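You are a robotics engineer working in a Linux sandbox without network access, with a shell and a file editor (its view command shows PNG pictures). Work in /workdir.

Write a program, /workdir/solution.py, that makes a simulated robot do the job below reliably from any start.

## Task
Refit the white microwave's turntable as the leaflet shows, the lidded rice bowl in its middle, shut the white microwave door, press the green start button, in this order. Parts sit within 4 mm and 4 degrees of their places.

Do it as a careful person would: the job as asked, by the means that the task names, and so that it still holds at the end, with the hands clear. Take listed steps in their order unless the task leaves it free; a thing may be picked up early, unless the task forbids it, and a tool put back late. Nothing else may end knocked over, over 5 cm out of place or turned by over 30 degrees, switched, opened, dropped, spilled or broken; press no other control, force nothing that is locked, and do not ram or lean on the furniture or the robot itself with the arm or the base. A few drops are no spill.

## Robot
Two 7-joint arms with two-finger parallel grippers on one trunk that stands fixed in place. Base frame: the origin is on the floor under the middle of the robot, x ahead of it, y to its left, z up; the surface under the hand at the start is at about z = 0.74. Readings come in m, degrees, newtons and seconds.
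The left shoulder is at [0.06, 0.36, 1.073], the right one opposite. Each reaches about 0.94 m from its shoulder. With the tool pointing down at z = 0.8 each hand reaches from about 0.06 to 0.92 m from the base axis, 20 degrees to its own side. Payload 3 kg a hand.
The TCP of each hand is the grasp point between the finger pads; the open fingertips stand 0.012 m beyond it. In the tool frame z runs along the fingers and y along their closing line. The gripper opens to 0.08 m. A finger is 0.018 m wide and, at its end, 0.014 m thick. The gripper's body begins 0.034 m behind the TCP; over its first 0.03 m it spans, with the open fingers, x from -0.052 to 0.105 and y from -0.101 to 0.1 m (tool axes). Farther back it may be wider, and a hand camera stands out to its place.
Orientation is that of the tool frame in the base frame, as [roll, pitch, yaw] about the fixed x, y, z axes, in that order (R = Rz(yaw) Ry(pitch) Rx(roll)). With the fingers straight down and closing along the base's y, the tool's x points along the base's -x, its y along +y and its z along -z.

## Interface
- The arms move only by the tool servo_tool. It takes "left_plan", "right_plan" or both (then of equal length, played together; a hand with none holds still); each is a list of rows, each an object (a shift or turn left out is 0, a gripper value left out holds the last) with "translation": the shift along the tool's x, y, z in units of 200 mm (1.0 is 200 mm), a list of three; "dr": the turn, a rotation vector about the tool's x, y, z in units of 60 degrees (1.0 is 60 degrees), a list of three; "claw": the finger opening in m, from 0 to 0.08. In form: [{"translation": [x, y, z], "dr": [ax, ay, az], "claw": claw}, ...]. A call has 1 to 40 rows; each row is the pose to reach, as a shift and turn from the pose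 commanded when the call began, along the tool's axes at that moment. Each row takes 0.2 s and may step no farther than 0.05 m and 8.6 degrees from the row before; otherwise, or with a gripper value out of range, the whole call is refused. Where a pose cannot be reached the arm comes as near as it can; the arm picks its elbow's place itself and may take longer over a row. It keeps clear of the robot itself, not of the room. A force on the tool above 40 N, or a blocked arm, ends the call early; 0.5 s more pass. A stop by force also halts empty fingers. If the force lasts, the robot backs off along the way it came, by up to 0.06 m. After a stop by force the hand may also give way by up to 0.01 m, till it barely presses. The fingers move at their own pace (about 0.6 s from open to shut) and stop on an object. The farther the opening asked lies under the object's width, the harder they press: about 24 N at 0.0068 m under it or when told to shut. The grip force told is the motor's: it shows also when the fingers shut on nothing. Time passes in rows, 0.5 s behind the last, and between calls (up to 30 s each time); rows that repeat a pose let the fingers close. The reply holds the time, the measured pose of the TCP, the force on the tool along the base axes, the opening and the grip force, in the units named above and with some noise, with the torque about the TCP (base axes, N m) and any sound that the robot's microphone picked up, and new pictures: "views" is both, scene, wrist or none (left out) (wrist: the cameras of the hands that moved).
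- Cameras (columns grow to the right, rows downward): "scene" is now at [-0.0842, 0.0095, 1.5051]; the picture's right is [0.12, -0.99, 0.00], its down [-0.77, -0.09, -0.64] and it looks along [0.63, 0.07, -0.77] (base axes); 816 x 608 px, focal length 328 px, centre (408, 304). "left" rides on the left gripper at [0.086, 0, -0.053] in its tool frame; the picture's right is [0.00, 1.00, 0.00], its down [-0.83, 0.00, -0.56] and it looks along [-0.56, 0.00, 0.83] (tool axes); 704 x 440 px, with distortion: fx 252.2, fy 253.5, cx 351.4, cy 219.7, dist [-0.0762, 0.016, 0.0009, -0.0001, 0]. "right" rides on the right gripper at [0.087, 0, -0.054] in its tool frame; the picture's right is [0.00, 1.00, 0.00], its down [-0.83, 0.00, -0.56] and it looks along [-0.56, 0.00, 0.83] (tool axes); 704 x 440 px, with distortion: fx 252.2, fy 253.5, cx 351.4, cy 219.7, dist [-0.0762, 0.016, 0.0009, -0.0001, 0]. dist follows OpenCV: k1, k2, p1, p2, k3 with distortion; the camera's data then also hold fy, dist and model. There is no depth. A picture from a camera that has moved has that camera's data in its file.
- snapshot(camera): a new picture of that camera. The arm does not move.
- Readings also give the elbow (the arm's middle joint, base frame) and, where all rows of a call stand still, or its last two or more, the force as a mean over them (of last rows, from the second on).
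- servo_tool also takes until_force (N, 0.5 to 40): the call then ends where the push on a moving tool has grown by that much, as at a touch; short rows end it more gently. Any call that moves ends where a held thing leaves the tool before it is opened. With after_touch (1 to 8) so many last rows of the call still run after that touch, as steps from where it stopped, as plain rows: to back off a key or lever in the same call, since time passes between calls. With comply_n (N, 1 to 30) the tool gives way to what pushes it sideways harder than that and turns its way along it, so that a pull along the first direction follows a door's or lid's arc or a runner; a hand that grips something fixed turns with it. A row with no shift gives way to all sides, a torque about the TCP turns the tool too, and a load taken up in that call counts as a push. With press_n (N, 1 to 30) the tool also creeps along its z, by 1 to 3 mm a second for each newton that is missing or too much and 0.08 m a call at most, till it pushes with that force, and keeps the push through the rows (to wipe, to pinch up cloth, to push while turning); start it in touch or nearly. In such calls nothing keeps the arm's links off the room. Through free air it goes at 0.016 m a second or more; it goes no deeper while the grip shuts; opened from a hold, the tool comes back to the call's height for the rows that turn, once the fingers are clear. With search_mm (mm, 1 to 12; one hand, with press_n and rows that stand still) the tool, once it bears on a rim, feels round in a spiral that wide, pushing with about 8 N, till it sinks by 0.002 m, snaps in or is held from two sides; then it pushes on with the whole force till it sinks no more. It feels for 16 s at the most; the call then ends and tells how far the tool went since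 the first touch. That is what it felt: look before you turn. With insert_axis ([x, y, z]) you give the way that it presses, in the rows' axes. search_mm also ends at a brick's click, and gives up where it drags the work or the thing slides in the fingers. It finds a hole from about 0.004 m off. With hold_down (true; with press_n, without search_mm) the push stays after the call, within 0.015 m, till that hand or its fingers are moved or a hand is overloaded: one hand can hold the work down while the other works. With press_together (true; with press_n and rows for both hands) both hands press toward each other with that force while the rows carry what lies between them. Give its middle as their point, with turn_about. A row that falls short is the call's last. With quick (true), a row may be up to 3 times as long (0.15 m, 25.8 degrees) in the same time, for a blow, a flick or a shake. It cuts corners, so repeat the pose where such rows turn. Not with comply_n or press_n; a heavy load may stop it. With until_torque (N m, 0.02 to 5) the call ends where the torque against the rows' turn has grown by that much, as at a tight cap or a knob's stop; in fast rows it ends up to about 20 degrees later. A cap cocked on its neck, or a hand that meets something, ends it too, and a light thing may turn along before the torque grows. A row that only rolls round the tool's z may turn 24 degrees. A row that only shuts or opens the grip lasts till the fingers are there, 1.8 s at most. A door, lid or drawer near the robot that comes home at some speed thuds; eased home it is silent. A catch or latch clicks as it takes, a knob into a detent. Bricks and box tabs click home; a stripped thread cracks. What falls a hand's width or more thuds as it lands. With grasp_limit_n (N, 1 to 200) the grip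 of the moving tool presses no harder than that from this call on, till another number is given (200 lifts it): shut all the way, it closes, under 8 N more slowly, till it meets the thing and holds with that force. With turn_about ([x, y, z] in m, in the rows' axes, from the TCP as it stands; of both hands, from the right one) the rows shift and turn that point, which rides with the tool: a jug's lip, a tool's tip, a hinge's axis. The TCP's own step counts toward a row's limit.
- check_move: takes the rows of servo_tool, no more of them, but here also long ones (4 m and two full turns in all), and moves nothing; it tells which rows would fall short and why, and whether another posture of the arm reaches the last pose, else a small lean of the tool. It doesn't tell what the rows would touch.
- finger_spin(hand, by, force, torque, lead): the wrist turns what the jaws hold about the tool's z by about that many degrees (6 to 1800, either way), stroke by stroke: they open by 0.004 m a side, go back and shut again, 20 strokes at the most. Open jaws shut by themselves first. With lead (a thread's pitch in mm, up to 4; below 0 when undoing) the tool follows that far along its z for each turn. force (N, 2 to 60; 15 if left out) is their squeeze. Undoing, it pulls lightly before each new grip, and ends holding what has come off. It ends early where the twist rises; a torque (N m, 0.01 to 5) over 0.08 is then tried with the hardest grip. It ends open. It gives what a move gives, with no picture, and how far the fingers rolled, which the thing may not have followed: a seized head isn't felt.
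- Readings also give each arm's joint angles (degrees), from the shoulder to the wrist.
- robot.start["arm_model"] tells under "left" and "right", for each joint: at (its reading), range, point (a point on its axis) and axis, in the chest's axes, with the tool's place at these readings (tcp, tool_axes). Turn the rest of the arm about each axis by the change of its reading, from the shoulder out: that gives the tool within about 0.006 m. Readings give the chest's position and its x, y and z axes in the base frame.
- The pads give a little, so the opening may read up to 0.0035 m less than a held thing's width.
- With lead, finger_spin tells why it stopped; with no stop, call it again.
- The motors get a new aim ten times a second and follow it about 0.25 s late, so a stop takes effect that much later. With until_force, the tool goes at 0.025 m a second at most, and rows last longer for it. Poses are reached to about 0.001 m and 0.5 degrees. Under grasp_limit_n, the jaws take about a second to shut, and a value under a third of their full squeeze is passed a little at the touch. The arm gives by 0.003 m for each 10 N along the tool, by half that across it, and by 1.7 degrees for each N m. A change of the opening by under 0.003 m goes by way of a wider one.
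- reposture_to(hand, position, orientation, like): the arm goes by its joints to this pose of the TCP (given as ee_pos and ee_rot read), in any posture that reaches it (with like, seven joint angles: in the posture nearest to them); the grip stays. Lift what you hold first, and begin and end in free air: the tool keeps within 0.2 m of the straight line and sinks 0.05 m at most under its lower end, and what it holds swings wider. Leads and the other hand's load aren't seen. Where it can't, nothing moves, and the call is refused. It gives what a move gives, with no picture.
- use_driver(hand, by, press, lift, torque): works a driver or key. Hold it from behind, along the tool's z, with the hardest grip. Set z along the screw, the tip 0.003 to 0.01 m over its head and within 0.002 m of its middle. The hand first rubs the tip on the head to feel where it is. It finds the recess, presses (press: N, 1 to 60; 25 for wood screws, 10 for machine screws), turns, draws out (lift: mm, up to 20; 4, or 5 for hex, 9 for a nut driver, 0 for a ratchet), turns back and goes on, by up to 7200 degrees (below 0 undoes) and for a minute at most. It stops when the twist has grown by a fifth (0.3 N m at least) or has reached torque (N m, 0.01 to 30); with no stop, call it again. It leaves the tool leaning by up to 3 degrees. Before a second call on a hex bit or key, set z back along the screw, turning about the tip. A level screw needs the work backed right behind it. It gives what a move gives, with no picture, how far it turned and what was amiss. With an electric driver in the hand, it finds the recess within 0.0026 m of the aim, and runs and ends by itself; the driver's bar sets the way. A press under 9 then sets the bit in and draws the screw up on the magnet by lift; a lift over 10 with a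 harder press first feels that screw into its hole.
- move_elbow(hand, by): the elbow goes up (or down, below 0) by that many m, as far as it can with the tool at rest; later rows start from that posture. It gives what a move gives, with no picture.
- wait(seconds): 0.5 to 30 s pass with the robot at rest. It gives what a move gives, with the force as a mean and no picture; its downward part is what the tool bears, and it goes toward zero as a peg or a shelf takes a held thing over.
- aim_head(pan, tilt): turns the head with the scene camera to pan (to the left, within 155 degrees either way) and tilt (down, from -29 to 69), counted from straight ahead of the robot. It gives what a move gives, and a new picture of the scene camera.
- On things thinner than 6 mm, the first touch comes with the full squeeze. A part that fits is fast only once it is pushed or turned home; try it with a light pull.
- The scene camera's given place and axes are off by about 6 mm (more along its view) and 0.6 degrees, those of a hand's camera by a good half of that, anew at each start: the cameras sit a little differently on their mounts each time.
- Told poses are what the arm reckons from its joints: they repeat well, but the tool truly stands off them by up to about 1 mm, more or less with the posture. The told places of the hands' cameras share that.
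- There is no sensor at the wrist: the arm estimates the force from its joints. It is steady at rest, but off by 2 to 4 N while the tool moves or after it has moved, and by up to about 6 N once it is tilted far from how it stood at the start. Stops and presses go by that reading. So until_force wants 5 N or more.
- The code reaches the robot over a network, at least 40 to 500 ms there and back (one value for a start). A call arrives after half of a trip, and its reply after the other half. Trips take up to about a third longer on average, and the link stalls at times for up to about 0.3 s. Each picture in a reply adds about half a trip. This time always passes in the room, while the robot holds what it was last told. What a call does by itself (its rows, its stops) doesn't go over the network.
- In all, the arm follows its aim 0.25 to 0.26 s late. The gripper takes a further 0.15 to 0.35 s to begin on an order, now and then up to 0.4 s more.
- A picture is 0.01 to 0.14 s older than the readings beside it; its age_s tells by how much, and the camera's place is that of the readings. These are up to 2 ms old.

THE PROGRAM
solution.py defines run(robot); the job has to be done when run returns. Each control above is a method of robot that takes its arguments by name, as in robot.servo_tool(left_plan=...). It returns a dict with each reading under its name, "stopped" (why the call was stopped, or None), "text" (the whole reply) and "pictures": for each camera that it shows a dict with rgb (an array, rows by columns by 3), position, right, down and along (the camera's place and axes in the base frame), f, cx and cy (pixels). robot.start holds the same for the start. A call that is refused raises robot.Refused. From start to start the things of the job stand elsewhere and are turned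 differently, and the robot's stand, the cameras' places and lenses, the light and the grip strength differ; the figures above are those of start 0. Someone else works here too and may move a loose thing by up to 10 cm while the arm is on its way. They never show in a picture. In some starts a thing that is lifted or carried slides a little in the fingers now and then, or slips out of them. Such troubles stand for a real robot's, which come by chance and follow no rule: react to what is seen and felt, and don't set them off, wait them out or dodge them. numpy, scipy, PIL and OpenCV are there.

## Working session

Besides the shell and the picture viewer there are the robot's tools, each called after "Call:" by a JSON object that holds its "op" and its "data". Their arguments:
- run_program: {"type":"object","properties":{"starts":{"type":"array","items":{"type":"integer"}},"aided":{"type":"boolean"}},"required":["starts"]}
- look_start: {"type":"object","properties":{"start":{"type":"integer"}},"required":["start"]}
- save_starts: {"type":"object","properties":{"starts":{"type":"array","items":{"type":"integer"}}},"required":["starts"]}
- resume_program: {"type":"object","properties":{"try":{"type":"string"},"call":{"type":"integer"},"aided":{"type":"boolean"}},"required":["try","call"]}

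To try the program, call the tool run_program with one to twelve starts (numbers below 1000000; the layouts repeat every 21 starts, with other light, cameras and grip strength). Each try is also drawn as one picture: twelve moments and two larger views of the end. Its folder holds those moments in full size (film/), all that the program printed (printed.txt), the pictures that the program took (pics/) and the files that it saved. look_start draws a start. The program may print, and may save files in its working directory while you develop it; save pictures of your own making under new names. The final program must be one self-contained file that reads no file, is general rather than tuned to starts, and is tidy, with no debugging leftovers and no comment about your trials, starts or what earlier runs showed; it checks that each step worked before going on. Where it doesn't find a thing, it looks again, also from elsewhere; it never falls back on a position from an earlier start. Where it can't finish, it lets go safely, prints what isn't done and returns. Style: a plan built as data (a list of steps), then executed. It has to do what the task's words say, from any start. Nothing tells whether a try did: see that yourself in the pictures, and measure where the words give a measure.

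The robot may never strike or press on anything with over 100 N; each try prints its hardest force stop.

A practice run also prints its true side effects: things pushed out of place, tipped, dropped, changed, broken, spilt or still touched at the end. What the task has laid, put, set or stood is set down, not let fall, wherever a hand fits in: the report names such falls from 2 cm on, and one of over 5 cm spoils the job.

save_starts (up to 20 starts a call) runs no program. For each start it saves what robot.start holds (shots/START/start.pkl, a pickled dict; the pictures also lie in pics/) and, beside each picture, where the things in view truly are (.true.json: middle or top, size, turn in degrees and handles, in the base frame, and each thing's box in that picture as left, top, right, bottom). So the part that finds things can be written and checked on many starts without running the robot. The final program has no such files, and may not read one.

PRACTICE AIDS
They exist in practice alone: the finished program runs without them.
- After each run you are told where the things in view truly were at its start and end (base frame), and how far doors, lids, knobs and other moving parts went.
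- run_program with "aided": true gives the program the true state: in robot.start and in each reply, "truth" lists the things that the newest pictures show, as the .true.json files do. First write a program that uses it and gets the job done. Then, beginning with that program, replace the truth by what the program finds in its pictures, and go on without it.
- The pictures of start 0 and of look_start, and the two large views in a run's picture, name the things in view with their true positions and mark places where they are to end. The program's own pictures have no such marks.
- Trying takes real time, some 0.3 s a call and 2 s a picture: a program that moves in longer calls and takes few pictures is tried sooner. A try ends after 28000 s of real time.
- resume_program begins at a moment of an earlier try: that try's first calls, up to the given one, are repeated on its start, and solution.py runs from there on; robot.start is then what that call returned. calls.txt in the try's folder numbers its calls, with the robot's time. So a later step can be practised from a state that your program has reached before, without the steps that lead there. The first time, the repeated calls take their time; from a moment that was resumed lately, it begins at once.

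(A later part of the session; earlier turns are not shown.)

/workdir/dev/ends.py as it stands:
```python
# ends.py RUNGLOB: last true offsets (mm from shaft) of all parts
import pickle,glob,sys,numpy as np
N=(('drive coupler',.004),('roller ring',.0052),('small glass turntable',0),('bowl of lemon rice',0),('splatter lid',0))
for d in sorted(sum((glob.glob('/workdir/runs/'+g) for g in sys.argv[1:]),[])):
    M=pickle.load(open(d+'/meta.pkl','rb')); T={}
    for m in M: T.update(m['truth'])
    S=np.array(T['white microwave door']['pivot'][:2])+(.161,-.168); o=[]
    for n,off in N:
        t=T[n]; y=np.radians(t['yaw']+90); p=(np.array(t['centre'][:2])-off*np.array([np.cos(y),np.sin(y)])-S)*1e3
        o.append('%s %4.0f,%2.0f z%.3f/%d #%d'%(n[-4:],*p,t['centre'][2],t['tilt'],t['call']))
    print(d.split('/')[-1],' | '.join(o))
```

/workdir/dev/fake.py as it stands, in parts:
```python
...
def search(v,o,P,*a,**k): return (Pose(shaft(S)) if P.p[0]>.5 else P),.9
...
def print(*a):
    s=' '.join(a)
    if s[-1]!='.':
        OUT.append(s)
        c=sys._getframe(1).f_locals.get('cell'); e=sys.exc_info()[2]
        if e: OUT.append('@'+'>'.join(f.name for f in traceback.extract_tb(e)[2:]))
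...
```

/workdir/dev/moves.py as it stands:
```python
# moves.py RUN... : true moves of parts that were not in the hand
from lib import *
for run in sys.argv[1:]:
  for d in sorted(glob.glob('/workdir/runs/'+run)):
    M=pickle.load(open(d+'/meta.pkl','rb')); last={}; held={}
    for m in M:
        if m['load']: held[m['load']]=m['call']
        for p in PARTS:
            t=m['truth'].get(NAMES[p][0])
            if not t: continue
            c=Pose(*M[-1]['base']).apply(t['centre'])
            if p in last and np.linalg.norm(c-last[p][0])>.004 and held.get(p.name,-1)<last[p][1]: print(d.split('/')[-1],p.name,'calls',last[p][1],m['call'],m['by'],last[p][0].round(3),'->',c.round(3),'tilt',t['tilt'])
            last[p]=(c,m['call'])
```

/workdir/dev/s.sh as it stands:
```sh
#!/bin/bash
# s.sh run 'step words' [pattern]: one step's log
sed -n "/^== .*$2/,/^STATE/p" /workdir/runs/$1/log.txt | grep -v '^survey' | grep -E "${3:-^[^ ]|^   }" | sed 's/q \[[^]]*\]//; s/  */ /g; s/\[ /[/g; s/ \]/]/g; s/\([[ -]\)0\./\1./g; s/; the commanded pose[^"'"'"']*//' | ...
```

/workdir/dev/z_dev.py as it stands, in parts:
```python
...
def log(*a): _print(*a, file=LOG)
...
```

```bash
cd /workdir/dev; ./s.sh 049_start68 "centre the"; ./s.sh 049_start68 "still"; grep "STATE 0" ../runs/04[89]*/log.txt | sed 's/.*start//; s/np.float64//; s/array//'; for s in 33 37; do ./s.sh 048_start$s "still"; done
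```

```text
== centre the turntable and its ring
inspect roller ring [.0028 .0007 .7826] 0 .56 ERR [.1 .1 .7] 0 true [.003 .001 .782] yaw 120 tilt 0
inspect glass turntable [.0018 -.0018 .796] 10 .54 ERR [2.7 -.9 .1] 1 true [-.001 -.001 .796] yaw 9 tilt 0
STATE 5 call 139 t 270.2 
== see that the turntable is still centred
inspect roller ring [.0021 .0009 .7826] 1 .33 ERR [-.7 .3 .7] 0 true [.003 .001 .782] yaw 120 tilt 0
inspect glass turntable [-.0007 -.0015 .796] 45 .4 ERR [.1 -.6 .1] 36 true [-.001 -.001 .796] yaw 9 tilt 0
STATE 8 call 211 t 400.2 
23/log.txt:STATE 0 call 15 t 23.2 (([ 2. , -0.8,  0. ]), (0.18))
24/log.txt:STATE 0 call 12 t 25.3 (([ 0. , -1.4,  0.1]), (0.4))
27/log.txt:STATE 0 call 10 t 23.4 (([-0.8, -0.4,  0.1]), (0.14))
33/log.txt:STATE 0 call 12 t 22.4 (([-0.3, -2.1, -0.1]), (0.32))
37/log.txt:STATE 0 call 12 t 25.2 (([-0.5, -1.1,  0.1]), (0.43))
41/log.txt:STATE 0 call 12 t 24.3 (([-1.5, -0.9,  0.1]), (0.38))
43/log.txt:STATE 0 call 12 t 25.6 (([-1.1,  0.2, -0. ]), (0.14))
47/log.txt:STATE 0 call 10 t 21.9 (([-0.7, -0.4,  0.1]), (0.48))
49/log.txt:STATE 0 call 12 t 25.0 (([-2.1,  3.1, -0.1]), (0.38))
55/log.txt:STATE 0 call 12 t 23.5 (([-0.5,  0.1,  0.1]), (0.25))
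56/log.txt:STATE 0 call 17 t 30.7 (([-2.1,  1.3, -0. ]), (-0.04))
59/log.txt:STATE 0 call 13 t 23.1 (([-1.7,  0.8,  0.1]), (0.19))
60/log.txt:STATE 0 call 12 t 29.6 (([-1.7, -0.7,  0.2]), (0.24))
61/log.txt:STATE 0 call 15 t 27.3 (([ 1.4,  0. , -0.1]), (0.3))
62/log.txt:STATE 0 call 12 t 23.1 (([-1.2, -1. ,  0. ]), (0.16))
63/log.txt:STATE 0 call 12 t 25.6 (([-0.2,  1. ,  0.1]), (0.24))
64/log.txt:STATE 0 call 12 t 24.2 (([-1.1, -0.6,  0.1]), (0.11))
65/log.txt:STATE 0 call 15 t 30.1 (([-1.5,  0.2, -0. ]), (0.36))
66/log.txt:STATE 0 call 15 t 29.0 (([-2.8,  0.9,  0.1]), (0.14))
67/log.txt:STATE 0 call 12 t 26.6 (([-1.5,  0.2,  0.1]), (0.32))
68/log.txt:STATE 0 call 15 t 25.1 (([-0.9,  1.1, -0.1]), (0.23))
69/log.txt:STATE 0 call 13 t 24.0 (([-0.6,  1.4, -0.1]), (0.41))
70/log.txt:STATE 0 call 10 t 24.4 (([-1. ,  0.8,  0.1]), (0.43))
71/log.txt:STATE 0 call 15 t 24.7 (([-1.5,  0.7,  0.1]), (0.15))
== see that the turntable is still centred
inspect roller ring [-.0015 .0009 .7826] 13 .33 ERR [.9 2.9 .7] 2 true [-.002 -.002 .782] yaw 11 tilt 0
inspect glass turntable [.0039 -.0007 .796] -6 .44 ERR [2.2 2.3 .1] -25 true [.002 -.003 .796] yaw 18 tilt 0
nudge [-.0047 .0009 .]
inspect roller ring [-.0013 .001 .7826] 11 .34 ERR [1.1 2.1 .7] -0 true [-.002 -.001 .782] yaw 11 tilt 0
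inspect glass turntable [-.0026 -.0007 .796] -24 .46 ERR [.7 2.4 .1] -43 true [-.003 -.003 .796] yaw 18 tilt 0
STATE 8 call 312 t 627.0 
== see that the turntable is still centred
inspect roller ring [-.0002 -.0005 .7826] -10 .33 ERR [1.4 .6 .5] 0 true [-.002 -.001 .782] yaw -11 tilt 0
inspect glass turntable [.0042 .001 .796] -7 .43 ERR [2.7 1.1 -.1] -32 true [.001 -. .796] yaw 25 tilt 0
nudge [-.0049 -.0012 .]
inspect roller ring [-.0003 -.0004 .7826] -11 .31 ERR [1.3 .7 .5] -0 true [-.002 -.001 .782] yaw -11 tilt 0
inspect glass turntable [-.0017 .0003 .796] -49 .47 ERR [.8 1.4 -.1] 45 true [-.003 -.001 .796] yaw 25 tilt 0
STATE 8 call 319 t 607.0 
```

```bash
cd /workdir/dev; cat > bias.py <<'E'
# bias.py RUNGLOB: seen place minus true offset from the true shaft, per run and step
import re,glob,sys,numpy as np
num=r'\[([^\]]*)\]'
A={}
for d in sorted(sum((glob.glob('/workdir/runs/'+g) for g in sys.argv[1:]),[])):
    o={}; step=''
    for l in open(d+'/log.txt'):
        if l.startswith('STATE 0'): F=np.array(eval(re.search(r'array\((\[.*?\])',l).group(1)))[:2]
        if l.startswith('=='): step=l
        m=re.match(r'inspect (.*?) '+num+r'.*ERR '+num+r'.*tilt 0$',l)
        if m:
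            e=np.array(m.group(3).split(),float)[:2]+F
            k=m.group(1)[-4:]+('L' if 'still' in step else 'P' if m.group(1)[-4:]=='ring' and 'track' not in step else '')
            if np.abs(e).max()<8: o.setdefault(k,[]).append(e)
    print(d.split('/')[-1][4:],'F%4.1f,%4.1f'%tuple(F),' '.join('%s %4.1f,%4.1f'%(k,*np.mean(o[k],0)) if k in o else ' '*(len(k)+10) for k in ('pler','ring','ringP','able','bowl','ringL','ableL')))
    for k in o: A.setdefault(k,[]).append(np.mean(o[k],0))
for k in A: print(k,np.mean(A[k],0).round(2),np.std(A[k],0).round(2))
E
python3 bias.py '04[689]_*'
```

```text
start21 F 0.6,-0.2 pler  0.8, 0.0 ring  1.2, 0.4 ringP  1.2,-0.0 able  1.8, 0.4 bowl  0.8, 0.5                                
start23 F 1.8,-0.9 pler -0.1, 0.2 ring  0.6,-0.5 ringP  1.5,-0.0 able  1.2,-0.5 bowl -1.1,-1.4                                
start24 F 0.2,-1.5 pler  1.0,-0.2 ring  1.9, 0.3 ringP  1.1, 0.2 able  0.7, 0.1                                               
start26 F-1.6,-0.1 pler -0.7, 0.0 ring  0.3, 3.2 ringP -1.8, 1.4 able -1.3,-0.2 bowl  0.3, 0.0                                
start27 F-0.6, 0.5 pler  0.7, 0.4 ring  1.2, 1.0 ringP  0.3, 0.8 able  1.6, 0.8 bowl  0.4, 0.7                                
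start31 F-2.3,-0.3 pler  0.3, 0.1 ring  1.6, 1.3 ringP -0.0, 0.5 able  0.7, 0.2 bowl  1.2,-0.2                                
start32 F-0.9,-0.3 pler -0.2, 0.8 ring  0.9, 0.9 ringP  0.2, 0.5 able -0.5, 0.9 bowl  0.5,-0.2                                
start33 F-0.6,-2.0 pler  0.8, 0.0 ring  0.3, 0.2 ringP  0.5, 0.1 able  0.6,-0.0 bowl  0.9,-0.5                                
start36 F-0.8,-0.2 pler  0.4, 0.5 ring  0.6,-0.2 ringP  0.1,-0.2 able  0.0,-0.3 bowl  0.4,-0.1                                
start37 F-0.4,-1.0 pler  0.8,-0.2 ring  1.4, 0.4 ringP  0.3,-0.4 able  0.3, 0.5 bowl  0.6,-0.2                                
start39 F 0.1, 0.2 pler  0.2, 0.0 ring  1.1,-0.7 ringP  1.1,-0.8 able  0.2,-0.1 bowl -0.3, 0.2                                
start41 F-1.7,-0.6 pler  0.8,-0.4 ring -0.0, 0.6 ringP  1.0, 1.6 able -0.9, 0.4 bowl  0.8, 0.1                                
start23 F 2.0,-0.8 pler -0.2,-0.7 ring  0.8,-0.3 ringP  1.4,-0.5 able  1.5,-0.6 bowl -1.3,-0.8 ringL  1.1,-1.4 ableL  2.0,-1.2
start24 F 0.0,-1.4 pler  0.1,-0.1 ring  1.3,-0.3 ringP  0.8, 0.1 able  0.9,-0.1 bowl  1.6, 0.0 ringL  1.2, 0.8 ableL  0.4, 0.8
start27 F-0.8,-0.4                                                                                                            
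start33 F-0.3,-2.1 pler  0.6, 0.2 ring  0.7, 0.3 ringP  1.2, 0.2 able  1.1, 0.0 bowl  0.8,-0.8 ringL  0.7, 0.4 ableL  1.2, 0.2
start37 F-0.5,-1.1 pler  0.7,-0.2 ring  0.8, 0.4 ringP  0.7,-0.1 able -0.4,-0.2 bowl  0.1, 0.0 ringL  0.8,-0.5 ableL  1.2, 0.1
start41 F-1.5,-0.9 pler  0.0, 0.0 ring -1.4, 1.0 ringP -1.2, 0.5 able  0.2, 0.1 bowl  1.0,-0.5 ringL -1.0, 0.8 ableL  0.0, 0.2
start43 F-1.1, 0.2 pler  0.9,-0.2                                                                                             
start47 F-0.7,-0.4 pler -0.3,-1.1 ring -1.2, 1.1 ringP -0.6, 1.4 able -0.2, 0.0 bowl  0.6,-0.7 ringL -0.5, 1.3 ableL -2.2, 1.7
start49 F-2.1, 3.1 pler  1.0, 0.6 ring -0.1, 0.8 ringP  0.2, 1.1 able -0.9, 0.8 bowl  0.6, 1.2 ringL -0.4, 1.3 ableL -1.7, 1.4
start55 F-0.5, 0.1 pler -1.3,-1.3 ring  0.6,-0.9 ringP  0.5,-0.5 able  1.2, 0.1 bowl -0.4,-0.8 ringL -0.3,-0.6 ableL -0.8, 0.0
start56 F-2.1, 1.3 pler -0.2,-0.5 ring  0.5,-0.6 ringP  0.2,-0.3 able  0.3,-0.4 bowl  0.5, 0.6 ringL  0.1,-0.2 ableL -0.4, 0.0
start59 F-1.7, 0.8 pler -0.3, 0.1 ring  0.3, 0.3 ringP  0.2, 0.2 able  0.4, 0.7 bowl  0.5,-0.3 ringL  0.6, 0.0 ableL -0.2,-0.4
start60 F-1.7,-0.7 pler  0.8, 0.2 ring  0.4, 0.2 ringP -0.2,-0.1 able  0.4, 0.3 bowl -0.1,-0.1 ringL  0.2, 0.2 ableL -0.6, 0.3
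start61 F 1.4, 0.0 pler  0.8,-0.1 ring  1.2,-0.2 ringP  0.8, 0.6 able  1.5,-0.7 bowl  0.8, 0.8 ringL  1.2, 1.5 ableL  1.1, 1.3
start62 F-1.2,-1.0 pler -0.1, 0.3 ring -1.4,-0.9 ringP -1.4,-0.3 able  0.7, 0.8 bowl  0.3, 1.1 ringL -0.9, 0.0 ableL -0.6, 0.8
start63 F-0.2, 1.0 pler  0.5,-0.3 ring  1.0,-0.1 ringP  1.1, 0.0 able -0.2,-0.3 bowl  0.4,-0.2 ringL  1.3,-0.6 ableL -0.5, 0.0
start64 F-1.1,-0.6 pler  0.1,-0.5 ring  0.3,-0.5 ringP  0.1,-0.2 able -0.8, 0.4 bowl  0.6,-0.7 ringL  0.2, 0.2 ableL -1.2, 0.3
start65 F-1.5, 0.2 pler  0.3, 0.7 ring  0.3, 0.7 ringP  0.4, 0.1 able  0.1, 1.0 bowl -0.1, 0.6 ringL -0.5, 1.1 ableL -1.3, 1.9
start66 F-2.8, 0.9 pler -1.3, 0.5 ring -0.7, 0.0 ringP -0.1, 0.1 able -0.8, 0.8 bowl -0.2,-0.1 ringL -0.6,-0.2 ableL -2.0, 0.9
start67 F-1.5, 0.2 pler  0.8,-0.1 ring  0.9,-0.2 ringP  0.9, 0.3 able  1.1, 0.8 bowl  1.3, 0.2 ringL  1.0, 0.4 ableL -0.2, 0.9
start68 F-0.9, 1.1 pler -0.6,-0.1 ring -1.0, 1.1 ringP -0.8, 1.1 able  1.8,-0.1 bowl -0.8, 0.2 ringL -1.6, 1.4 ableL -0.8, 0.5
start69 F-0.6, 1.4 pler  0.8, 0.1 ring  1.4, 0.5 ringP  1.1, 0.2 able  1.1, 0.8 bowl  1.2,-0.3 ringL  0.7,-0.2 ableL  0.4,-0.3
start70 F-1.0, 0.8 pler -0.1, 0.1 ring  0.2,-0.0 ringP  0.1,-0.0 able  0.6, 0.3 bowl  0.7,-0.1 ringL -0.2, 0.0 ableL -1.6, 0.5
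start71 F-1.5, 0.7 pler -0.1, 0.7 ring  0.2,-0.1 ringP  0.0, 0.2 able -0.2, 0.2 bowl  1.1,-0.1 ringL  0.0, 0.5 ableL -1.2, 0.8
pler [ 0.22 -0.01] [0.6  0.45]
ring [0.47 0.27] [0.82 0.78]
ringP [0.31 0.23] [0.78 0.57]
able [0.4 0.2] [0.83 0.46]
bowl [ 0.42 -0.06] [0.66 0.56]
lid [-0.15 -0.27] [0.76 0.73]
ringL [0.14 0.29] [0.8  0.73]
ableL [-0.41  0.49] [1.09 0.7 ]
```

```bash
cd /workdir/runs; grep -H -E "^(put|lay|set|stand|centre|see|shut|press|find) " 0{39,40,41,43,44,45,46,48,49}_*/log.txt 2>/dev/null | grep -E "slipped|left the tool|met some|missed|posture|not found|no free" | sed 's/\/log.txt//; s/: stopped.*//' | cut -c1-150 | uniq -c; cat ../layouts.txt | head -30; cd ../dev; python3 moves.py '03[6-9]_*' '04[0-5]_*' | grep -v "pivot\|inspect\|'seat'\|'sh'\|show" | cut -c1-150
```

```text
      1 039_start15:put the drive coupler on the shaft: the drive coupler has slipped
      1 039_start17:lay the roller ring in its track: the right arm did not get through
      1 039_start7:lay the roller ring in its track: the roller ring has slipped
      4 039_start7:lay the roller ring in its track: the fingers met something on their way to the roller ring
      5 040_start11:set the glass turntable on the coupler: the fingers met something on their way to the glass turntable
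      5 040_start18:set the glass turntable on the coupler: the fingers met something on their way to the glass turntable
      5 040_start7:set the glass turntable on the coupler: the fingers met something on their way to the glass turntable
      1 040_start8:put the drive coupler on the shaft: the drive coupler has slipped
      1 040_start8:put the drive coupler on the shaft: the fingers met something on their way to the drive coupler
      2 043_start11:put the drive coupler on the shaft: the fingers missed the drive coupler
      1 046_start23:lay the roller ring in its track: the right arm found no free way
      1 046_start23:set the glass turntable on the coupler: the hand met something on its way to the glass turntable
      5 046_start23:put the lid on the bowl: there is no free way to fetch the lid
      4 046_start27:put the lid on the bowl: there is no free way to fetch the lid
      1 046_start32:lay the roller ring in its track: the right arm found no free way
      1 046_start37:lay the roller ring in its track: the left arm did not get through
      1 046_start37:lay the roller ring in its track: the right arm found no free way
      1 046_start37:stand the rice bowl in its middle: the rice bowl has slipped
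      1 046_start41:lay the roller ring in its track: the right arm did not get through
      1 046_start41:lay the roller ring in its track: there is no free way to fetch the roller ring
      1 046_start41:put the lid on the bowl: the right arm could not take up its posture
      1 048_start27:put the drive coupler on the shaft: the left arm did not get through
      1 048_start27:put the drive coupler on the shaft: the fingers missed the drive coupler
      1 048_start27:put the drive coupler on the shaft: the hand met something on its way to the drive coupler
      1 048_start33:put the drive coupler on the shaft: the left arm found no free way
     14 048_start43:lay the roller ring in its track: there is no free way to fetch the roller ring
      2 048_start49:put the drive coupler on the shaft: the hand met something on its way to the drive coupler
      1 048_start55:lay the roller ring in its track: the right arm found no free way
      1 049_start62:put the drive coupler on the shaft: the right arm did not get through
      1 049_start62:put the drive coupler on the shaft: the left arm could not take up its posture
      1 049_start65:lay the roller ring in its track: the roller ring has slipped
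      1 049_start70:put the drive coupler on the shaft: the hand met something on its way to the drive coupler
      1 049_start70:lay the roller ring in its track: the roller ring has slipped
== 0 [0.6052, 0.295, 1.1216] [0.539, -0.182, 1.061] [-0.0, 0.0, 1.0729] [6.8, 50.4] 328.0 252.2
    roller ring [0.498, 0.214, 0.747] [0.175, 0.183, 0.014] -86.0 [0.74, 0.754]    
    small glass turntable [0.643, -0.276, 0.784] [0.245, 0.245, 0.022] -85.0 [0.773, 0.795]    
    bowl of lemon rice [0.442, 0.026, 0.767] [0.121, 0.121, 0.055] -90.0 [0.74, 0.795]    
    splatter lid [0.525, -0.112, 0.758] [0.128, 0.128, 0.036] -85.0 [0.74, 0.776]    
    drive coupler [0.513, 0.175, 0.746] [0.035, 0.032, 0.012] -93.0 [0.74, 0.752]    
    white microwave door [0.402, 0.315, 0.89]    [[0.265, 0.364, 0.89]] [0.57, 0.328, 0.88] [0.0, 0.0, -1.0] 90.0
    green start button [0.566, -0.085, 0.812]    [[0.562, -0.085, 0.812]]  [1.0, 0.0, 0.0] -0.0
    white microwave time dial [0.559, -0.063, 0.89]    [[0.556, -0.063, 0.89]] [0.568, -0.063, 0.89] [1.0, 0.0, 0.0] 0.0
    turntable leaflet [0.717, 0.105, 1.153] [0.42, 0.193, 0.265] -90.0 [1.02, 1.285]    
    red stop button [0.566, -0.041, 0.812]    [[0.562, -0.041, 0.812]]  [1.0, 0.0, 0.0] -0.0
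    drying stand [0.643, -0.276, 0.76] [0.122, 0.124, 0.04] -85.0 [0.74, 0.78]    
== 1 [0.6053, 0.2498, 1.1225] [0.5962, -0.2311, 1.1131] [0.0, 0.0001, 1.0729] [6.0, 50.2] 334.5 252.2
    roller ring [0.495, 0.232, 0.747] [0.175, 0.183, 0.014] -84.0 [0.74, 0.754]    
    small glass turntable [0.638, -0.291, 0.784] [0.245, 0.245, 0.022] -93.0 [0.773, 0.795]    
    bowl of lemon rice [0.442, 0.026, 0.767] [0.121, 0.121, 0.055] -90.0 [0.74, 0.795]    
    splatter lid [0.544, -0.112, 0.758] [0.128, 0.128, 0.036] -93.0 [0.74, 0.776]    
    drive coupler [0.533, 0.124, 0.746] [0.035, 0.032, 0.012] -86.0 [0.74, 0.752]    
    white microwave door [0.402, 0.315, 0.89]    [[0.265, 0.364, 0.89]] [0.57, 0.328, 0.88] [0.0, 0.0, -1.0] 90.0
    green start button [0.566, -0.085, 0.812]    [[0.562, -0.085, 0.812]]  [1.0, 0.0, 0.0] -0.0
    turntable leaflet [0.766, 0.098, 1.153] [0.42, 0.193, 0.265] -93.0 [1.02, 1.285]    
    white microwave time dial [0.559, -0.063, 0.89]    [[0.556, -0.063, 0.89]] [0.568, -0.063, 0.89] [1.0, 0.0, 0.0] 0.0
    red stop button [0.566, -0.041, 0.812]    [[0.562, -0.041, 0.812]]  [1.0, 0.0, 0.0] -0.0
    drying stand [0.638, -0.291, 0.76] [0.122, 0.124, 0.04] -93.0 [0.74, 0.78]    
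== 2 [0.4943, 0.2625, 1.1168] [0.4869, -0.1872, 1.0368] [-0.0002, 0.0, 1.0731] [-1.7, 50.1] 332.5 252.2
    roller ring [0.539, 0.183, 0.747] [0.175, 0.183, 0.014] -85.0 [0.74, 0.754]    
    small glass turntable [0.673, -0.325, 0.784] [0.245, 0.245, 0.022] -84.0 [0.773, 0.795]    
    bowl of lemon rice [0.492, -0.024, 0.767] [0.121, 0.121, 0.055] -90.0 [0.74, 0.795]    
    splatter lid [0.553, -0.163, 0.758] [0.128, 0.128, 0.036] -84.0 [0.74, 0.776]    
    drive coupler [0.559, 0.186, 0.746] [0.035, 0.032, 0.012] -98.0 [0.74, 0.752]    
037_start1 rice bowl calls 14 16 ['confirm', 'fetch'] [-0.286 -0.136  0.767] -> [-0.319 -0.187  0.767] tilt 0
038_start2 rice bowl calls 29 40 ['look_from', '<genexpr>'] [-0.287 -0.135  0.767] -> [-0.204 -0.088  0.767] tilt 0
038_start5 rice bowl calls 136 143 ['look_from', '<genexpr>'] [-0.255 -0.119  0.767] -> [-0.249 -0.127  0.767] tilt 0
039_start11 drive coupler calls 23 29 ['confirm', 'fetch'] [-0.184 -0.085  0.746] -> [-0.197 -0.136  0.746] tilt 0
039_start11 drive coupler calls 29 36 ['look_from', '<genexpr>'] [-0.197 -0.136  0.746] -> [-0.203 -0.162  0.746] tilt 0
039_start17 drive coupler calls 55 64 ['confirm', 'fetch'] [-0.338 -0.28   0.746] -> [-0.284 -0.223  0.746] tilt 0
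039_start7 roller ring calls 22 26 ['fetch', 'run'] [-0.199  0.054  0.747] -> [-0.235  0.042  0.747] tilt 0
039_start7 rice bowl calls 150 158 ['confirm', 'fetch'] [-0.29  -0.135  0.767] -> [-0.315 -0.094  0.767] tilt 0
040_start7 roller ring calls 22 26 ['watch', 'fetch'] [-0.199  0.055  0.747] -> [-0.203  0.051  0.747] tilt 0
043_start11 drive coupler calls 50 62 ['watch', 'confirm'] [-0.183 -0.085  0.746] -> [-0.192 -0.154  0.746] tilt 0
043_start11 drive coupler calls 78 85 ['look_from', 'find'] [-0.192 -0.154  0.746] -> [-0.207 -0.155  0.746] tilt 0
043_start11 drive coupler calls 104 111 ['look_from', 'find'] [-0.21  -0.157  0.746] -> [-0.225 -0.15   0.746] tilt 0
043_start7 roller ring calls 22 26 ['watch', 'fetch'] [-0.199  0.055  0.747] -> [-0.221  0.051  0.747] tilt 0
```

```bash
cd /workdir/dev; for r in 049_start65 049_start70; do ./s.sh $r "track" . | grep -B7 -A9 "has slipped" | cut -c1-140; echo; done; ./s.sh 046_start37 "bowl in" . | grep -B9 -A6 "has slipped" | cut -c1-140
```

```text
confirm [.0003 .0001 .] .64 ERR [2.5 -.1 .6] -0 true [-.002 .003 .782] yaw -20 tilt 0
 #129 r serv t304 [-.0505 .0692 .801] h35 d42 F [1.4 -1.3 2.4] o0.0202 g0 
 #130 r serv t306 [-.0512 .0705 .8012] h35 d42 F [.3 .9 4.] o0.0050 g33 
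 #131 r serv t307 [-.05 .0694 .8154] h35 d42 F [1.4 -.9 -.4] o0.0000 g23 
load [.0007 .0012 -.007] tilt 4.5 .59 ERR [.8 -1.1 8.1] 0 true [.001 .004 .782] yaw -18 tilt 0
 #133 r serv t310 [-.05 .0693 .8152] h35 d42 F [1.2 -.9 -.4] o0.0199 g0 
 #134 r serv t313 [-.0723 .0565 .8228] h35 d42 F [2.2 -.5 -.4] o0.0199 g0 
lay the roller ring in its track: the roller ring has slipped
 #135 r serv t316 [-.1921 .0154 .8426] h35 d42 F [2.2 . 1.] o0.0199 g0 
 #136 r repo t318 [-.2322 .0182 .806] h29 d59 F [3. .9 1.1] o0.0199 g0 off 0 
 #137 r repo t321 [-.1701 -.04 .862] h0 d20 F [2.1 -.1 -1.3] o0.0199 g0 off 0 
 #138 r serv t322 [-.1304 -.0003 .8621] h-0 d20 F [2.3 .2 .1] o0.0199 g0 
 #139 r serv t324 [-.1303 -.0003 .8622] h-0 d20 F [2. .1 .2] o0.0801 g0 
inspect roller ring [.0029 .0039 .7826] -19 .56 ERR [1.4 .1 .6] -1 true [.001 .004 .782] yaw -18 tilt 0
trip right h36 d42 w .006 drag [. .] to [. . .783] -10 cost 5.7 1s
 #141 r serv t329 [-.1694 -.0403 .8621] h-0 d20 F [1.2 1.5 .9] o0.0801 g0 
 #142 r repo t331 [-.2483 -.0098 .7882] h4 d59 F [2.3 .3 -1.2] o0.0801 g0 off 1 

 #160 l serv t366 [-.0549 .0662 .8003] h37 d42 F [-2.8 .1 4.2] o0.0051 g30 
 #161 l serv t367 [-.0539 .066 .8149] h36 d42 F [-.2 1. .4] o0.0051 g30 
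load [-.0033 -.0005 .0005] tilt .7 .7 ERR [-1.1 -1.5 .7] 0 true [-.003 .001 .797] yaw -31 tilt 0
 #163 l serv t370 [-.0604 .0564 .8158] h47 d42 F [-1. .2 .6] o0.0000 g22 
load [-.0019 .0006 .0002] tilt 1.6 .43 ERR [.7 .1 16.7] 4 true [-.003 .001 .782] yaw -26 tilt 0
 #165 l serv t373 [-.0608 .0562 .8159] h47 d42 F [-.6 -.1 1.2] o0.0201 g0 
 #166 l serv t375 [-.073 .05 .8222] h37 d42 F [.3 .8 .2] o0.0201 g0 
lay the roller ring in its track: the roller ring has slipped
 #167 l serv t377 [-.1929 .0107 .8425] h37 d42 F [-.6 1. .4] o0.0201 g0 
 #168 l repo t380 [-.2627 .053 .8674] h77 d50 F [-.8 -.2 .1] o0.0201 g0 off 1 
 #169 l repo t381 [-.3447 .0784 .9995] h108 d48 F [-.7 .7 .1] o0.0201 g0 off 5 
 #170 l repo t384 [-.2074 .1251 1.2248] h-12 d77 F [.2 .8 -.5] o0.0201 g0 off 0 
 #171 l repo t386 [-.2987 .2469 1.2803] h-20 d84 F [-1.3 .4 .5] o0.0201 g0 off 1 
 #172 l repo t388 [-.4259 .2971 1.3112] h117 d90 F [-.1 -.2 -.2] o0.0201 g0 off 0 
 #173 r serv t390 [-.4201 -.4223 1.3114] h0 d90 F [.2 . .2] o0.0801 g0 
 #174 r repo t393 [-.2393 -.3764 1.3438] h-62 d29 F [. .3 -1.6] o0.0801 g0 off 2 
 #175 r repo t395 [-.1927 -.028 1.3263] h-8 d-11 F [1. 2.4 -.1] o0.0801 g0 off 3 

confirm [.0002 -.003 .] .71 ERR [.9 -.4 .4] -1 true [-.288 -.137 .74] yaw 0 tilt 0
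 #245 r serv t494 [-.362 -.133 .8086] h-54 d17 F [-1. -.5 -.4] o0.0192 g0 
 #246 r serv t497 [-.3364 -.166 .8086] h-55 d17 F [-1.1 .4 .1] o0.0192 g0 
confirm [-. .0001 .] .69 ERR [.9 -.3 .4] -1 true [-.288 -.137 .74] yaw 0 tilt 0
 #248 r serv t500 [-.3374 -.1649 .7897] h-50 d30 F [.4 -.7 .6] o0.0192 g0 
 #249 r serv t501 [-.3371 -.1653 .7888] h-50 d31 F [-.5 -.3 .3] o0.0048 g24 
 #250 r serv t504 [-.3373 -.1655 .8683] h-49 d31 F [-.6 .1 -1.1] o0.0000 g18 
load [.0001 .0001 .] tilt .2 .02 ERR [83.5 33.4 79.1] 1 true [-.371 -.171 .741] yaw -2 tilt 1
 #252 r serv t506 [-.3373 -.1654 .8681] h-49 d31 F [-1. .5 -.6] o0.0190 g0 
stand the rice bowl in its middle: the rice bowl has slipped
 #253 r serv t509 [-.3295 -.1694 .9999] h-0 d50 F [1.1 -1.4 1.4] o0.0190 g0 
 #254 r serv t511 [-.3295 -.1691 .9999] h-0 d50 F [.4 -1.2 .8] o0.0800 g0 
trip right h-49 d30 w .005 drag [. .] to [.001 . .801] 30 cost 4.3 3s
 #256 r serv t520 [-.4452 -.1672 .8087] h-54 d17 F [-.4 -.3 -1.5] o0.0800 g0 
confirm [.0007 -.0027 .] .7 ERR [.8 -.6 .4] 1 true [-.37 -.171 .74] yaw -2 tilt 0
 #258 r serv t522 [-.4453 -.1677 .809] h-54 d17 F [-.5 .2 -1.] o0.0184 g0 
```

```bash
cd /workdir/dev; ./s.sh 048_start27 "on the shaft" . | grep -B9 -A12 "did not get" | cut -c1-150; grep -c . ../runs/048_start27/log.txt; grep "survey drive\|inspect drive" ../runs/048_start27/log.txt | sed 's/  */ /g' | cut -c1-140; ./s.sh 049_start62 "on the shaft" . | grep -B6 -A1 "did not get" | cut -c1-150
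```

```text
 #62 l repo t163 [-.4079 -.0828 .823] h-6 d45 F [-4.1 -.6 -.1] o0.0335 g42 off 3 
 #63 l repo t166 [-.3886 -.1039 .8392] h4 d58 F [-4.3 .1 -1.5] o0.0335 g42 off 3 
 #64 l repo t167 [-.319 .0191 .8284] h35 d62 F [-3.9 1. -.3] o0.0334 g42 off 4 
 #65 l repo t169 [-.2087 -.0052 .8394] h20 d40 F [-2.8 -.3 -.3] o0.0334 g42 off 4 
 #66 l serv t170 [-.208 -.0046 .8193] h20 d40 F [-2.8 -.6 1.1] o0.0334 g42 
 #67 l serv t172 [-.2076 -.0048 .8194] h20 d40 F [-3. -.3 .7] o0.0334 g42 
load [-.0004 .0012 -.0003] tilt 1.0 .81 ERR [-1.2 1.4 .4] 0 true [-.197 -. .802] yaw 21 tilt 4
 #69 l serv t175 [-.152 -.004 .8186] h21 d40 F [-3.8 1.1 -2.7] o0.0000 g33 {'stopped': 'stopped in row 4 (left hand): the held thing left the tool'}
 #70 l serv t177 [-.1537 -.0055 .819] h20 d40 F [-3.5 .6 -.5] o0.0478 g0 
put the drive coupler on the shaft: the left arm did not get through: stopped in row 4 (left hand): the held thing left the tool
 #71 l serv t179 [-.2337 -.005 .8389] h20 d40 F [-1.6 -.3 -2.9] o0.0478 g0 
 #72 l repo t181 [-.2521 -.039 .891] h17 d68 F [-4.8 .4 -1.9] o0.0478 g0 off 1 
 #73 l repo t184 [-.2512 -.0454 1.0963] h-48 d72 F [-2.3 .1 -.1] o0.0478 g0 off 1 
 #74 l repo t186 [-.3065 .0638 1.3672] h-61 d53 F [-1.6 -1.6 -4.6] o0.0478 g0 off 1 
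 #75 l repo t187 [-.3591 .2356 1.3419] h-50 d71 F [-.4 -2.1 .] o0.0478 g0 off 1 
 #76 l repo t189 [-.4744 .3484 1.3113] h45 d90 F [-1.6 .3 -2.3] o0.0478 g0 off 0 
 #77 r serv t191 [-.4724 -.3716 1.3116] h-45 d90 F [.3 -.6 -2.5] o0.0797 g0 
 #78 r repo t194 [-.2933 -.3715 1.1884] h-51 d54 F [1. -1.1 -1.7] o0.0797 g0 off 1 
 #79 r repo t197 [-.33 -.1699 .9999] h-0 d50 F [.7 -2.2 -1.5] o0.0797 g0 off 1 
 #80 r serv t198 [-.3298 -.1701 1.0001] h-0 d50 F [.4 -1.6 -1.] o0.0797 g0 
trip left h70 d40 w .0337 drag [. .] to [. . .783] -100 cost 9.2 9s
 #82 r serv t214 [-.3298 -.1701 1.0001] h-0 d50 F [.7 -1.4 -1.3] o0.0797 g0 
--
 #166 r serv t439 [-.0559 .015 .8254] h-15 d44 F [-.2 -1.6 -1.1] o0.0479 g0 
 #167 r serv t441 [-.0317 .0061 .8087] h-10 d45 F [-.3 -1.1 -1.] o0.0479 g0 
confirm [.0001 -.0002 .] .38 ERR [4.7 5.8 -4.5] -58 true [-.021 -.003 .785] yaw 46 tilt 158
 #169 r serv t444 [-.0237 .0039 .8006] h-10 d45 F [-.1 -.9 -1.6] o0.0479 g0 
 #170 r serv t447 [-.0237 .0038 .8006] h-10 d45 F [.5 -1. -1.4] o0.0340 g17 
 #171 r serv t448 [-.0275 .0027 .8032] h-10 d51 F [-2. -1.7 -1.6] o0.0340 g17 {'stopped': 'stopped in row 5 (right hand): the arm was blocked (hand on
 #172 r serv t450 [-.0235 .0053 .8009] h-10 d45 F [-2.1 -3.5 1.] o0.0340 g16 {'hardest press of base, trunk or arm so far': '64 N'}
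 #173 r serv t452 [-.0237 .0041 .8002] h-10 d45 F [. -1.5 -1.3] o0.0480 g0 {'hardest press of base, trunk or arm so far': '64 N'}
 #174 r serv t454 [-.0544 .0172 .8252] h-15 d45 F [.2 -1. -3.] o0.0480 g0 {'hardest press of base, trunk or arm so far': '64 N'}
put the drive coupler on the shaft: the right arm did not get through: stopped in row 5 (right hand): the arm was blocked (hand on something outside)
 #175 r serv t456 [-.1303 .0006 .8629] h-0 d20 F [. -.5 -1.3] o0.0480 g0 {'hardest press of base, trunk or arm so far': '64 N'}
 #176 r serv t458 [-.1304 .0007 .8629] h-0 d20 F [-.1 -.3 -1.4] o0.0800 g0 {'hardest press of base, trunk or arm so far': '64 N'}
inspect drive coupler [-.0261 .0083 .781] -15 .6 ERR [-2.7 9.7 -4.2] 58 true [-.023 -.001 .785] yaw 47 tilt 160
trip right h-17 d45 w .0337 drag [. .] to [. . .783] 20 cost 14.9 15s
trip right h-17 d45 w .0337 drag [. .] to [. . .783] 20 cost 14.9 19s
 #178 r serv t490 [-.0586 .0182 .8253] h-17 d45 F [-.4 -2. -1.8] o0.0800 g0 {'hardest press of base, trunk or arm so far': '64 N'}
confirm [.0065 -.0044 .] .45 ERR [3.8 5.4 -4.2] -59 true [-.023 -.001 .785] yaw 47 tilt 160
 #180 r serv t494 [-.0585 .0182 .8253] h-17 d45 F [. -1.8 -1.9] o0.0480 g0 {'hardest press of base, trunk or arm so far': '64 N'}
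 #181 r serv t496 [-.0348 .0093 .81] h-15 d45 F [-1. -1.3 -1.4] o0.0480 g0 {'hardest press of base, trunk or arm so far': '64 N'}
confirm [-.0003 .0002 .] .42 ERR [3.5 5.6 -4.2] -58 true [-.023 -.001 .785] yaw 47 tilt 160
 #183 r serv t499 [-.0279 .0064 .8017] h-14 d45 F [-.3 -1.7 -1.1] o0.0480 g0 {'hardest press of base, trunk or arm so far': '64 N'}
 #184 r serv t501 [-.0282 .0061 .8017] h-13 d45 F [.4 -2.2 -.8] o0.0338 g15 {'hardest press of base, trunk or arm so far': '64 N'}
 #185 r serv t502 [-.0274 .0065 .8022] h-16 d50 F [.4 -2. -1.7] o0.0338 g16 {'stopped': 'stopped in row 3 (right hand): the arm was blocked', 'hardest
 #186 r serv t504 [-.0283 .0065 .8018] h-13 d45 F [1.2 -1.4 -.9] o0.0338 g16 {'hardest press of base, trunk or arm so far': '64 N'}
 #187 r serv t506 [-.0281 .0065 .8019] h-13 d45 F [1. -1.2 -1.2] o0.0478 g0 {'hardest press of base, trunk or arm so far': '64 N'}
 #188 r serv t508 [-.0579 .019 .8258] h-17 d45 F [1.7 -2.6 -1.9] o0.0478 g0 {'hardest press of base, trunk or arm so far': '64 N'}
put the drive coupler on the shaft: the right arm did not get through: stopped in row 3 (right hand): the arm was blocked
 #189 r serv t510 [-.1297 -.0005 .8618] h-0 d20 F [. -1. -1.9] o0.0478 g0 {'hardest press of base, trunk or arm so far': '64 N'}
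 #190 r serv t512 [-.1297 -.0003 .8618] h-0 d20 F [. -1. -1.3] o0.0798 g0 {'hardest press of base, trunk or arm so far': '64 N'}
inspect drive coupler [-.0268 .0088 .7812] -12 .56 ERR [-2.6 10.8 -4.] 60 true [-.023 -.002 .785] yaw 48 tilt 161
trip right h-9 d48 w .0337 drag [. .] to [. . .783] 20 cost 12.9 14s
trip left h-9 d47 w .0337 drag [. .] to [. . .783] 20 cost 10.1 24s
 #192 r serv t544 [-.0585 .0146 .8251] h-10 d47 F [.4 -.8 -2.4] o0.0798 g0 {'hardest press of base, trunk or arm so far': '64 N'}
confirm [.0075 -.0039 .] .4 ERR [4.9 6.9 -4.] -57 true [-.023 -.002 .785] yaw 48 tilt 161
 #194 r serv t547 [-.0589 .0136 .825] h-9 d47 F [.3 -.7 -2.2] o0.0478 g0 {'hardest press of base, trunk or arm so far': '64 N'}
 #195 r serv t550 [-.0347 .007 .8066] h-6 d48 F [-.5 -.6 -1.9] o0.0478 g0 {'hardest press of base, trunk or arm so far': '64 N'}
confirm [-.0007 -.0001 .] .43 ERR [4.2 6.9 -4.] -57 true [-.023 -.002 .785] yaw 48 tilt 161
 #197 r serv t553 [-.0285 .0043 .7996] h-6 d47 F [-.5 -1.8 -1.1] o0.0478 g0 {'hardest press of base, trunk or arm so far': '64 N'}
 #198 r serv t555 [-.0283 .0047 .7996] h-6 d47 F [-.4 -2.1 -.9] o0.0335 g42 {'hardest press of base, trunk or arm so far': '64 N'}
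 #199 r serv t556 [-.0273 .005 .801] h-4 d51 F [-1.5 -1.6 -1.4] o0.0335 g42 {'stopped': 'stopped in row 3 (right hand): the arm was blocked (hand on s
 #200 r serv t558 [-.0279 .0054 .7993] h-5 d48 F [-.7 -.9 -1.5] o0.0335 g43 {'hardest press of base, trunk or arm so far': '64 N'}
 #201 r serv t560 [-.0281 .0057 .7996] h-5 d48 F [-.4 .1 -.5] o0.0473 g0 {'hardest press of base, trunk or arm so far': '64 N'}
 #202 r serv t562 [-.058 .0137 .8242] h-9 d48 F [.1 -1. -2.4] o0.0475 g0 {'hardest press of base, trunk or arm so far': '64 N'}
put the drive coupler on the shaft: the right arm did not get through: stopped in row 3 (right hand): the arm was blocked (hand on something outside)
 #203 r serv t564 [-.1301 .0004 .8621] h0 d20 F [. -.6 -1.7] o0.0475 g0 {'hardest press of base, trunk or arm so far': '64 N'}
 #204 r serv t566 [-.13 .0003 .8622] h-0 d20 F [-.4 -.6 -1.8] o0.0800 g0 {'hardest press of base, trunk or arm so far': '64 N'}
inspect drive coupler [-.0283 .0077 .7828] -10 .56 ERR [-5.6 9.5 -2.4] -58 true [-.022 -.002 .785] yaw 48 tilt 160
trip left h-5 d44 w .0337 drag [. .] to [. . .783] 20 cost 10.1 20s
trip left h-5 d44 w .0337 drag [. .] to [. . .783] 20 cost 7.7 6s
 #206 r serv t596 [-.17 -.0392 .8612] h0 d20 F [.8 -.8 -.3] o0.0800 g0 {'hardest press of base, trunk or arm so far': '64 N'}
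 #207 r repo t600 [-.1737 -.006 .8721] h-0 d46 F [.3 -1.4 -1.5] o0.0800 g0 off 0 {'hardest press of base, trunk or arm so far': '64 N'}
 #208 r repo t602 [-.3257 -.1501 .8656] h-1 d54 F [1.1 -1.4 -.1] o0.0800 g0 off 0 {'hardest press of base, trunk or arm so far': '64 N'}
 #209 r repo t604 [-.3046 -.1129 .9364] h67 d72 F [-.9 -.5 -1.6] o0.0800 g0 off 1 {'hardest press of base, trunk or arm so far': '64 N'}
 #210 r repo t606 [-.3094 -.2162 1.1423] h88 d71 F [-.8 1.3 -1.4] o0.0800 g0 off 2 {'hardest press of base, trunk or arm so far': '64 N'}
 #211 r repo t608 [-.4731 -.3721 1.3116] h-45 d90 F [.9 .1 -.9] o0.0800 g0 off 0 {'hardest press of base, trunk or arm so far': '64 N'}
 #212 l serv t610 [-.4741 .3484 1.3117] h-63 d90 F [-2.1 .2 -1.7] o0.0394 g0 {'hardest press of base, trunk or arm so far': '64 N'}
--
 #222 l serv t632 [-.0307 .0068 .8005] h-3 d44 F [-2.8 .8 .6] o0.0474 g0 {'stopped': "stopped in row 4 (left hand): the force on the tool changed by a
 #223 l serv t634 [-.0309 .0065 .8004] h-3 d44 F [-3. 1.3 .2] o0.0338 g42 {'hardest press of base, trunk or arm so far': '64 N'}
 #224 l serv t635 [-.0302 .0045 .8174] h3 d47 F [-1.4 .7 .1] o0.0338 g42 {'hardest press of base, trunk or arm so far': '64 N'}
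load [.0003 . .003] tilt 14.6 .61 ERR [2.2 6.3 -1.] -58 true [-.022 -.001 .803] yaw 48 tilt 159
 #226 l serv t639 [-.0227 .0003 .8118] h16 d48 F [-2.1 -.5 1.3] o0.0338 g42 {'stopped': 'stopped in row 5 (left hand): the arm was blocked', 'hardest 
 #227 l serv t640 [-.0299 .0039 .818] h3 d47 F [-1.5 . -1.7] o0.0338 g42 {'hardest press of base, trunk or arm so far': '64 N'}
 #228 l serv t644 [-.031 .0079 .8] h-4 d44 F [-1.9 .8 -2.4] o0.0338 g42 {'hardest press of base, trunk or arm so far': '64 N'}
 #229 l serv t645 [-.031 .0079 .8004] h-4 d44 F [-1.1 .8 -2.3] o0.0478 g0 {'hardest press of base, trunk or arm so far': '64 N'}
 #230 l serv t648 [-.0632 .0105 .8239] h-4 d44 F [-.7 -.6 -1.6] o0.0478 g0 {'hardest press of base, trunk or arm so far': '64 N'}
put the drive coupler on the shaft: the left arm did not get through: stopped in row 5 (left hand): the arm was blocked
 #231 l serv t650 [-.1429 -.0285 .8241] h-5 d44 F [-2.2 -1. -1.9] o0.0478 g0 {'hardest press of base, trunk or arm so far': '64 N'}
 #232 l repo t652 [-.2265 -.0511 .8539] h4 d76 F [-1.9 -.4 -1.4] o0.0478 g0 off 1 {'hardest press of base, trunk or arm so far': '64 N'}
 #233 l repo t655 [-.3258 -.0348 1.0109] h104 d82 F [-1.5 1.8 -.9] o0.0478 g0 off 0 {'hardest press of base, trunk or arm so far': '64 N'}
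 #234 l repo t657 [-.4437 .0693 1.1841] h95 d62 F [-2. 3.3 -.5] o0.0478 g0 off 1 {'hardest press of base, trunk or arm so far': '64 N'}
 #235 l repo t660 [-.4746 .3483 1.3119] h-180 d90 F [-.9 .8 -1.] o0.0478 g0 off 0 {'hardest press of base, trunk or arm so far': '64 N'}
 #236 r serv t662 [-.4723 -.3716 1.3117] h-45 d90 F [-.3 -.9 -1.5] o0.0800 g0 {'hardest press of base, trunk or arm so far': '64 N'}
 #237 r repo t664 [-.2962 -.346 1.166] h-88 d36 F [2.1 -.2 -2.4] o0.0800 g0 off 1 {'hardest press of base, trunk or arm so far': '64 N'}
 #238 r repo t666 [-.2457 -.1136 .937] h-35 d11 F [.7 -1.3 -1.9] o0.0800 g0 off 0 {'hardest press of base, trunk or arm so far': '64 N'}
 #239 r repo t668 [-.1704 -.0398 .8621] h0 d20 F [.1 -1.4 -1.7] o0.0800 g0 off 1 {'hardest press of base, trunk or arm so far': '64 N'}
 #240 r serv t670 [-.1298 -.0002 .8617] h0 d20 F [-.1 -1.2 -2.1] o0.0800 g0 {'hardest press of base, trunk or arm so far': '64 N'}
inspect drive coupler [-.0256 .0133 .7796] -18 .61 ERR [-2. 10.3 -5.5] 59 true [-.023 .003 .785] yaw 43 tilt 161
trip right h-6 d47 w .0337 drag [. .] to [. . .783] 10 cost 20.8 16s
--
 #249 r serv t715 [-.0572 .0172 .823] h-6 d47 F [-1.2 -1.1 -1.4] o0.0480 g0 {'hardest press of base, trunk or arm so far': '64 N'}
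 #250 r serv t717 [-.0324 .0107 .8058] h-2 d47 F [-.1 -.4 -.5] o0.0480 g0 {'hardest press of base, trunk or arm so far': '64 N'}
confirm [-.0011 -. .] .45 ERR [3.8 5.4 -5.5] -58 true [-.023 .003 .785] yaw 43 tilt 161
 #252 r serv t720 [-.0274 .0097 .7975] h-2 d47 F [-1.4 -.9 1.8] o0.0480 g0 {'hardest press of base, trunk or arm so far': '64 N'}
 #253 r serv t722 [-.0272 .0095 .7975] h-2 d47 F [-.2 -1.7 1.9] o0.0338 g15 {'hardest press of base, trunk or arm so far': '64 N'}
 #254 r serv t724 [-.0274 .0108 .798] h-2 d52 F [-1.3 -.2 2.2] o0.0338 g15 {'stopped': 'stopped in row 3 (right hand): the arm was blocked (hand on so
 #255 r serv t725 [-.0265 .0087 .7982] h-2 d47 F [.2 -.8 -.5] o0.0338 g15 {'hardest press of base, trunk or arm so far': '64 N'}
 #256 r serv t727 [-.0267 .0096 .7979] h-2 d47 F [.4 1.1 1.7] o0.0475 g0 {'hardest press of base, trunk or arm so far': '64 N'}
 #257 r serv t729 [-.0551 .0164 .8224] h-6 d47 F [. -1.5 -3.] o0.0478 g0 {'hardest press of base, trunk or arm so far': '64 N'}
put the drive coupler on the shaft: the right arm did not get through: stopped in row 3 (right hand): the arm was blocked (hand on something outside)
NOT DONE put the drive coupler on the shaft
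300
survey drive coupler [-0.1574 -0.0041 0.74 ] -28 0.77 ERR [ 2.8 1.8 -0.1] -1 true [-0.16 -0.006 0.74 ] yaw -28 tilt 0
survey drive coupler [-0.1576 -0.0041 0.74 ] -29 0.78 ERR [ 2.7 1.8 -0.1] -1 true [-0.16 -0.006 0.74 ] yaw -28 tilt 0
survey drive coupler [-0.3524 -0.0295 0.74 ] -24 0.7 ERR [ 1.9 1. -0.1] 2 true [-0.354 -0.031 0.74 ] yaw -26 tilt 0
survey drive coupler [-0.3625 0.0476 0.74 ] -50 0.55 ERR [-3.1 6. -0.1] -60 true [-0.359 0.042 0.74 ] yaw 129 tilt 180
inspect drive coupler [-0.0129 -0.001 0.783 ] 20 0.53 ERR [-7.3 15.3 -4.1] -58 true [-0.006 -0.016 0.787] yaw 78 tilt 152
inspect drive coupler [-0.0174 -0.0007 0.7892] 20 0.55 ERR [-12. 15.4 2.1] -58 true [-0.006 -0.016 0.787] yaw 78 tilt 152
inspect drive coupler [-0.0276 0.0037 0.7816] -17 0.59 ERR [-3.3 10.2 -3.5] 55 true [-0.023 -0.006 0.785] yaw 48 tilt 160
inspect drive coupler [-0.0238 0.007 0.7806] -16 0.53 ERR [-2.7 10.1 -4.5] 58 true [-0.021 -0.003 0.785] yaw 46 tilt 158
inspect drive coupler [-0.0261 0.0083 0.781 ] -15 0.6 ERR [-2.7 9.7 -4.2] 58 true [-0.023 -0.001 0.785] yaw 47 tilt 160
inspect drive coupler [-0.0268 0.0088 0.7812] -12 0.56 ERR [-2.6 10.8 -4. ] 60 true [-0.023 -0.002 0.785] yaw 48 tilt 161
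inspect drive coupler [-0.0283 0.0077 0.7828] -10 0.56 ERR [-5.6 9.5 -2.4] -58 true [-0.022 -0.002 0.785] yaw 48 tilt 160
inspect drive coupler [-0.0256 0.0133 0.7796] -18 0.61 ERR [-2. 10.3 -5.5] 59 true [-0.023 0.003 0.785] yaw 43 tilt 161
 #47 r serv t127 [-.1868 -.1451 .8226] h-62 d64 F [.2 .1 .9] o0.0090 g14 
load [.0001 .0069 -.0072] tilt 3.8 .46 ERR [.8 5.1 -7.] 1 true [-.18 -.159 .802] yaw -2 tilt 0
 #49 r serv t130 [-.2264 -.1056 .8228] h-62 d64 F [-.4 -.3 1.8] o0.0090 g15 
 #50 r repo t133 [-.2839 -.0262 1.0332] h-29 d71 F [1.5 -.1 1.2] o0.0090 g14 off 1 
 #51 r repo t135 [-.2899 -.0332 1.0642] h-13 d81 F [.8 -1. .5] o0.0000 g4 off 45 {'stopped': 'stopped (right hand): the held thing left the tool', 'he
 #52 r serv t137 [-.2907 -.032 1.0646] h-13 d81 F [1.6 -.9 .2] o0.0229 g0 
put the drive coupler on the shaft: the right arm did not get through: stopped (right hand): the held thing left the tool
 #53 r serv t142 [-.3313 -.1695 .9996] h0 d50 F [2.3 .3 1.5] o0.0229 g0 
```

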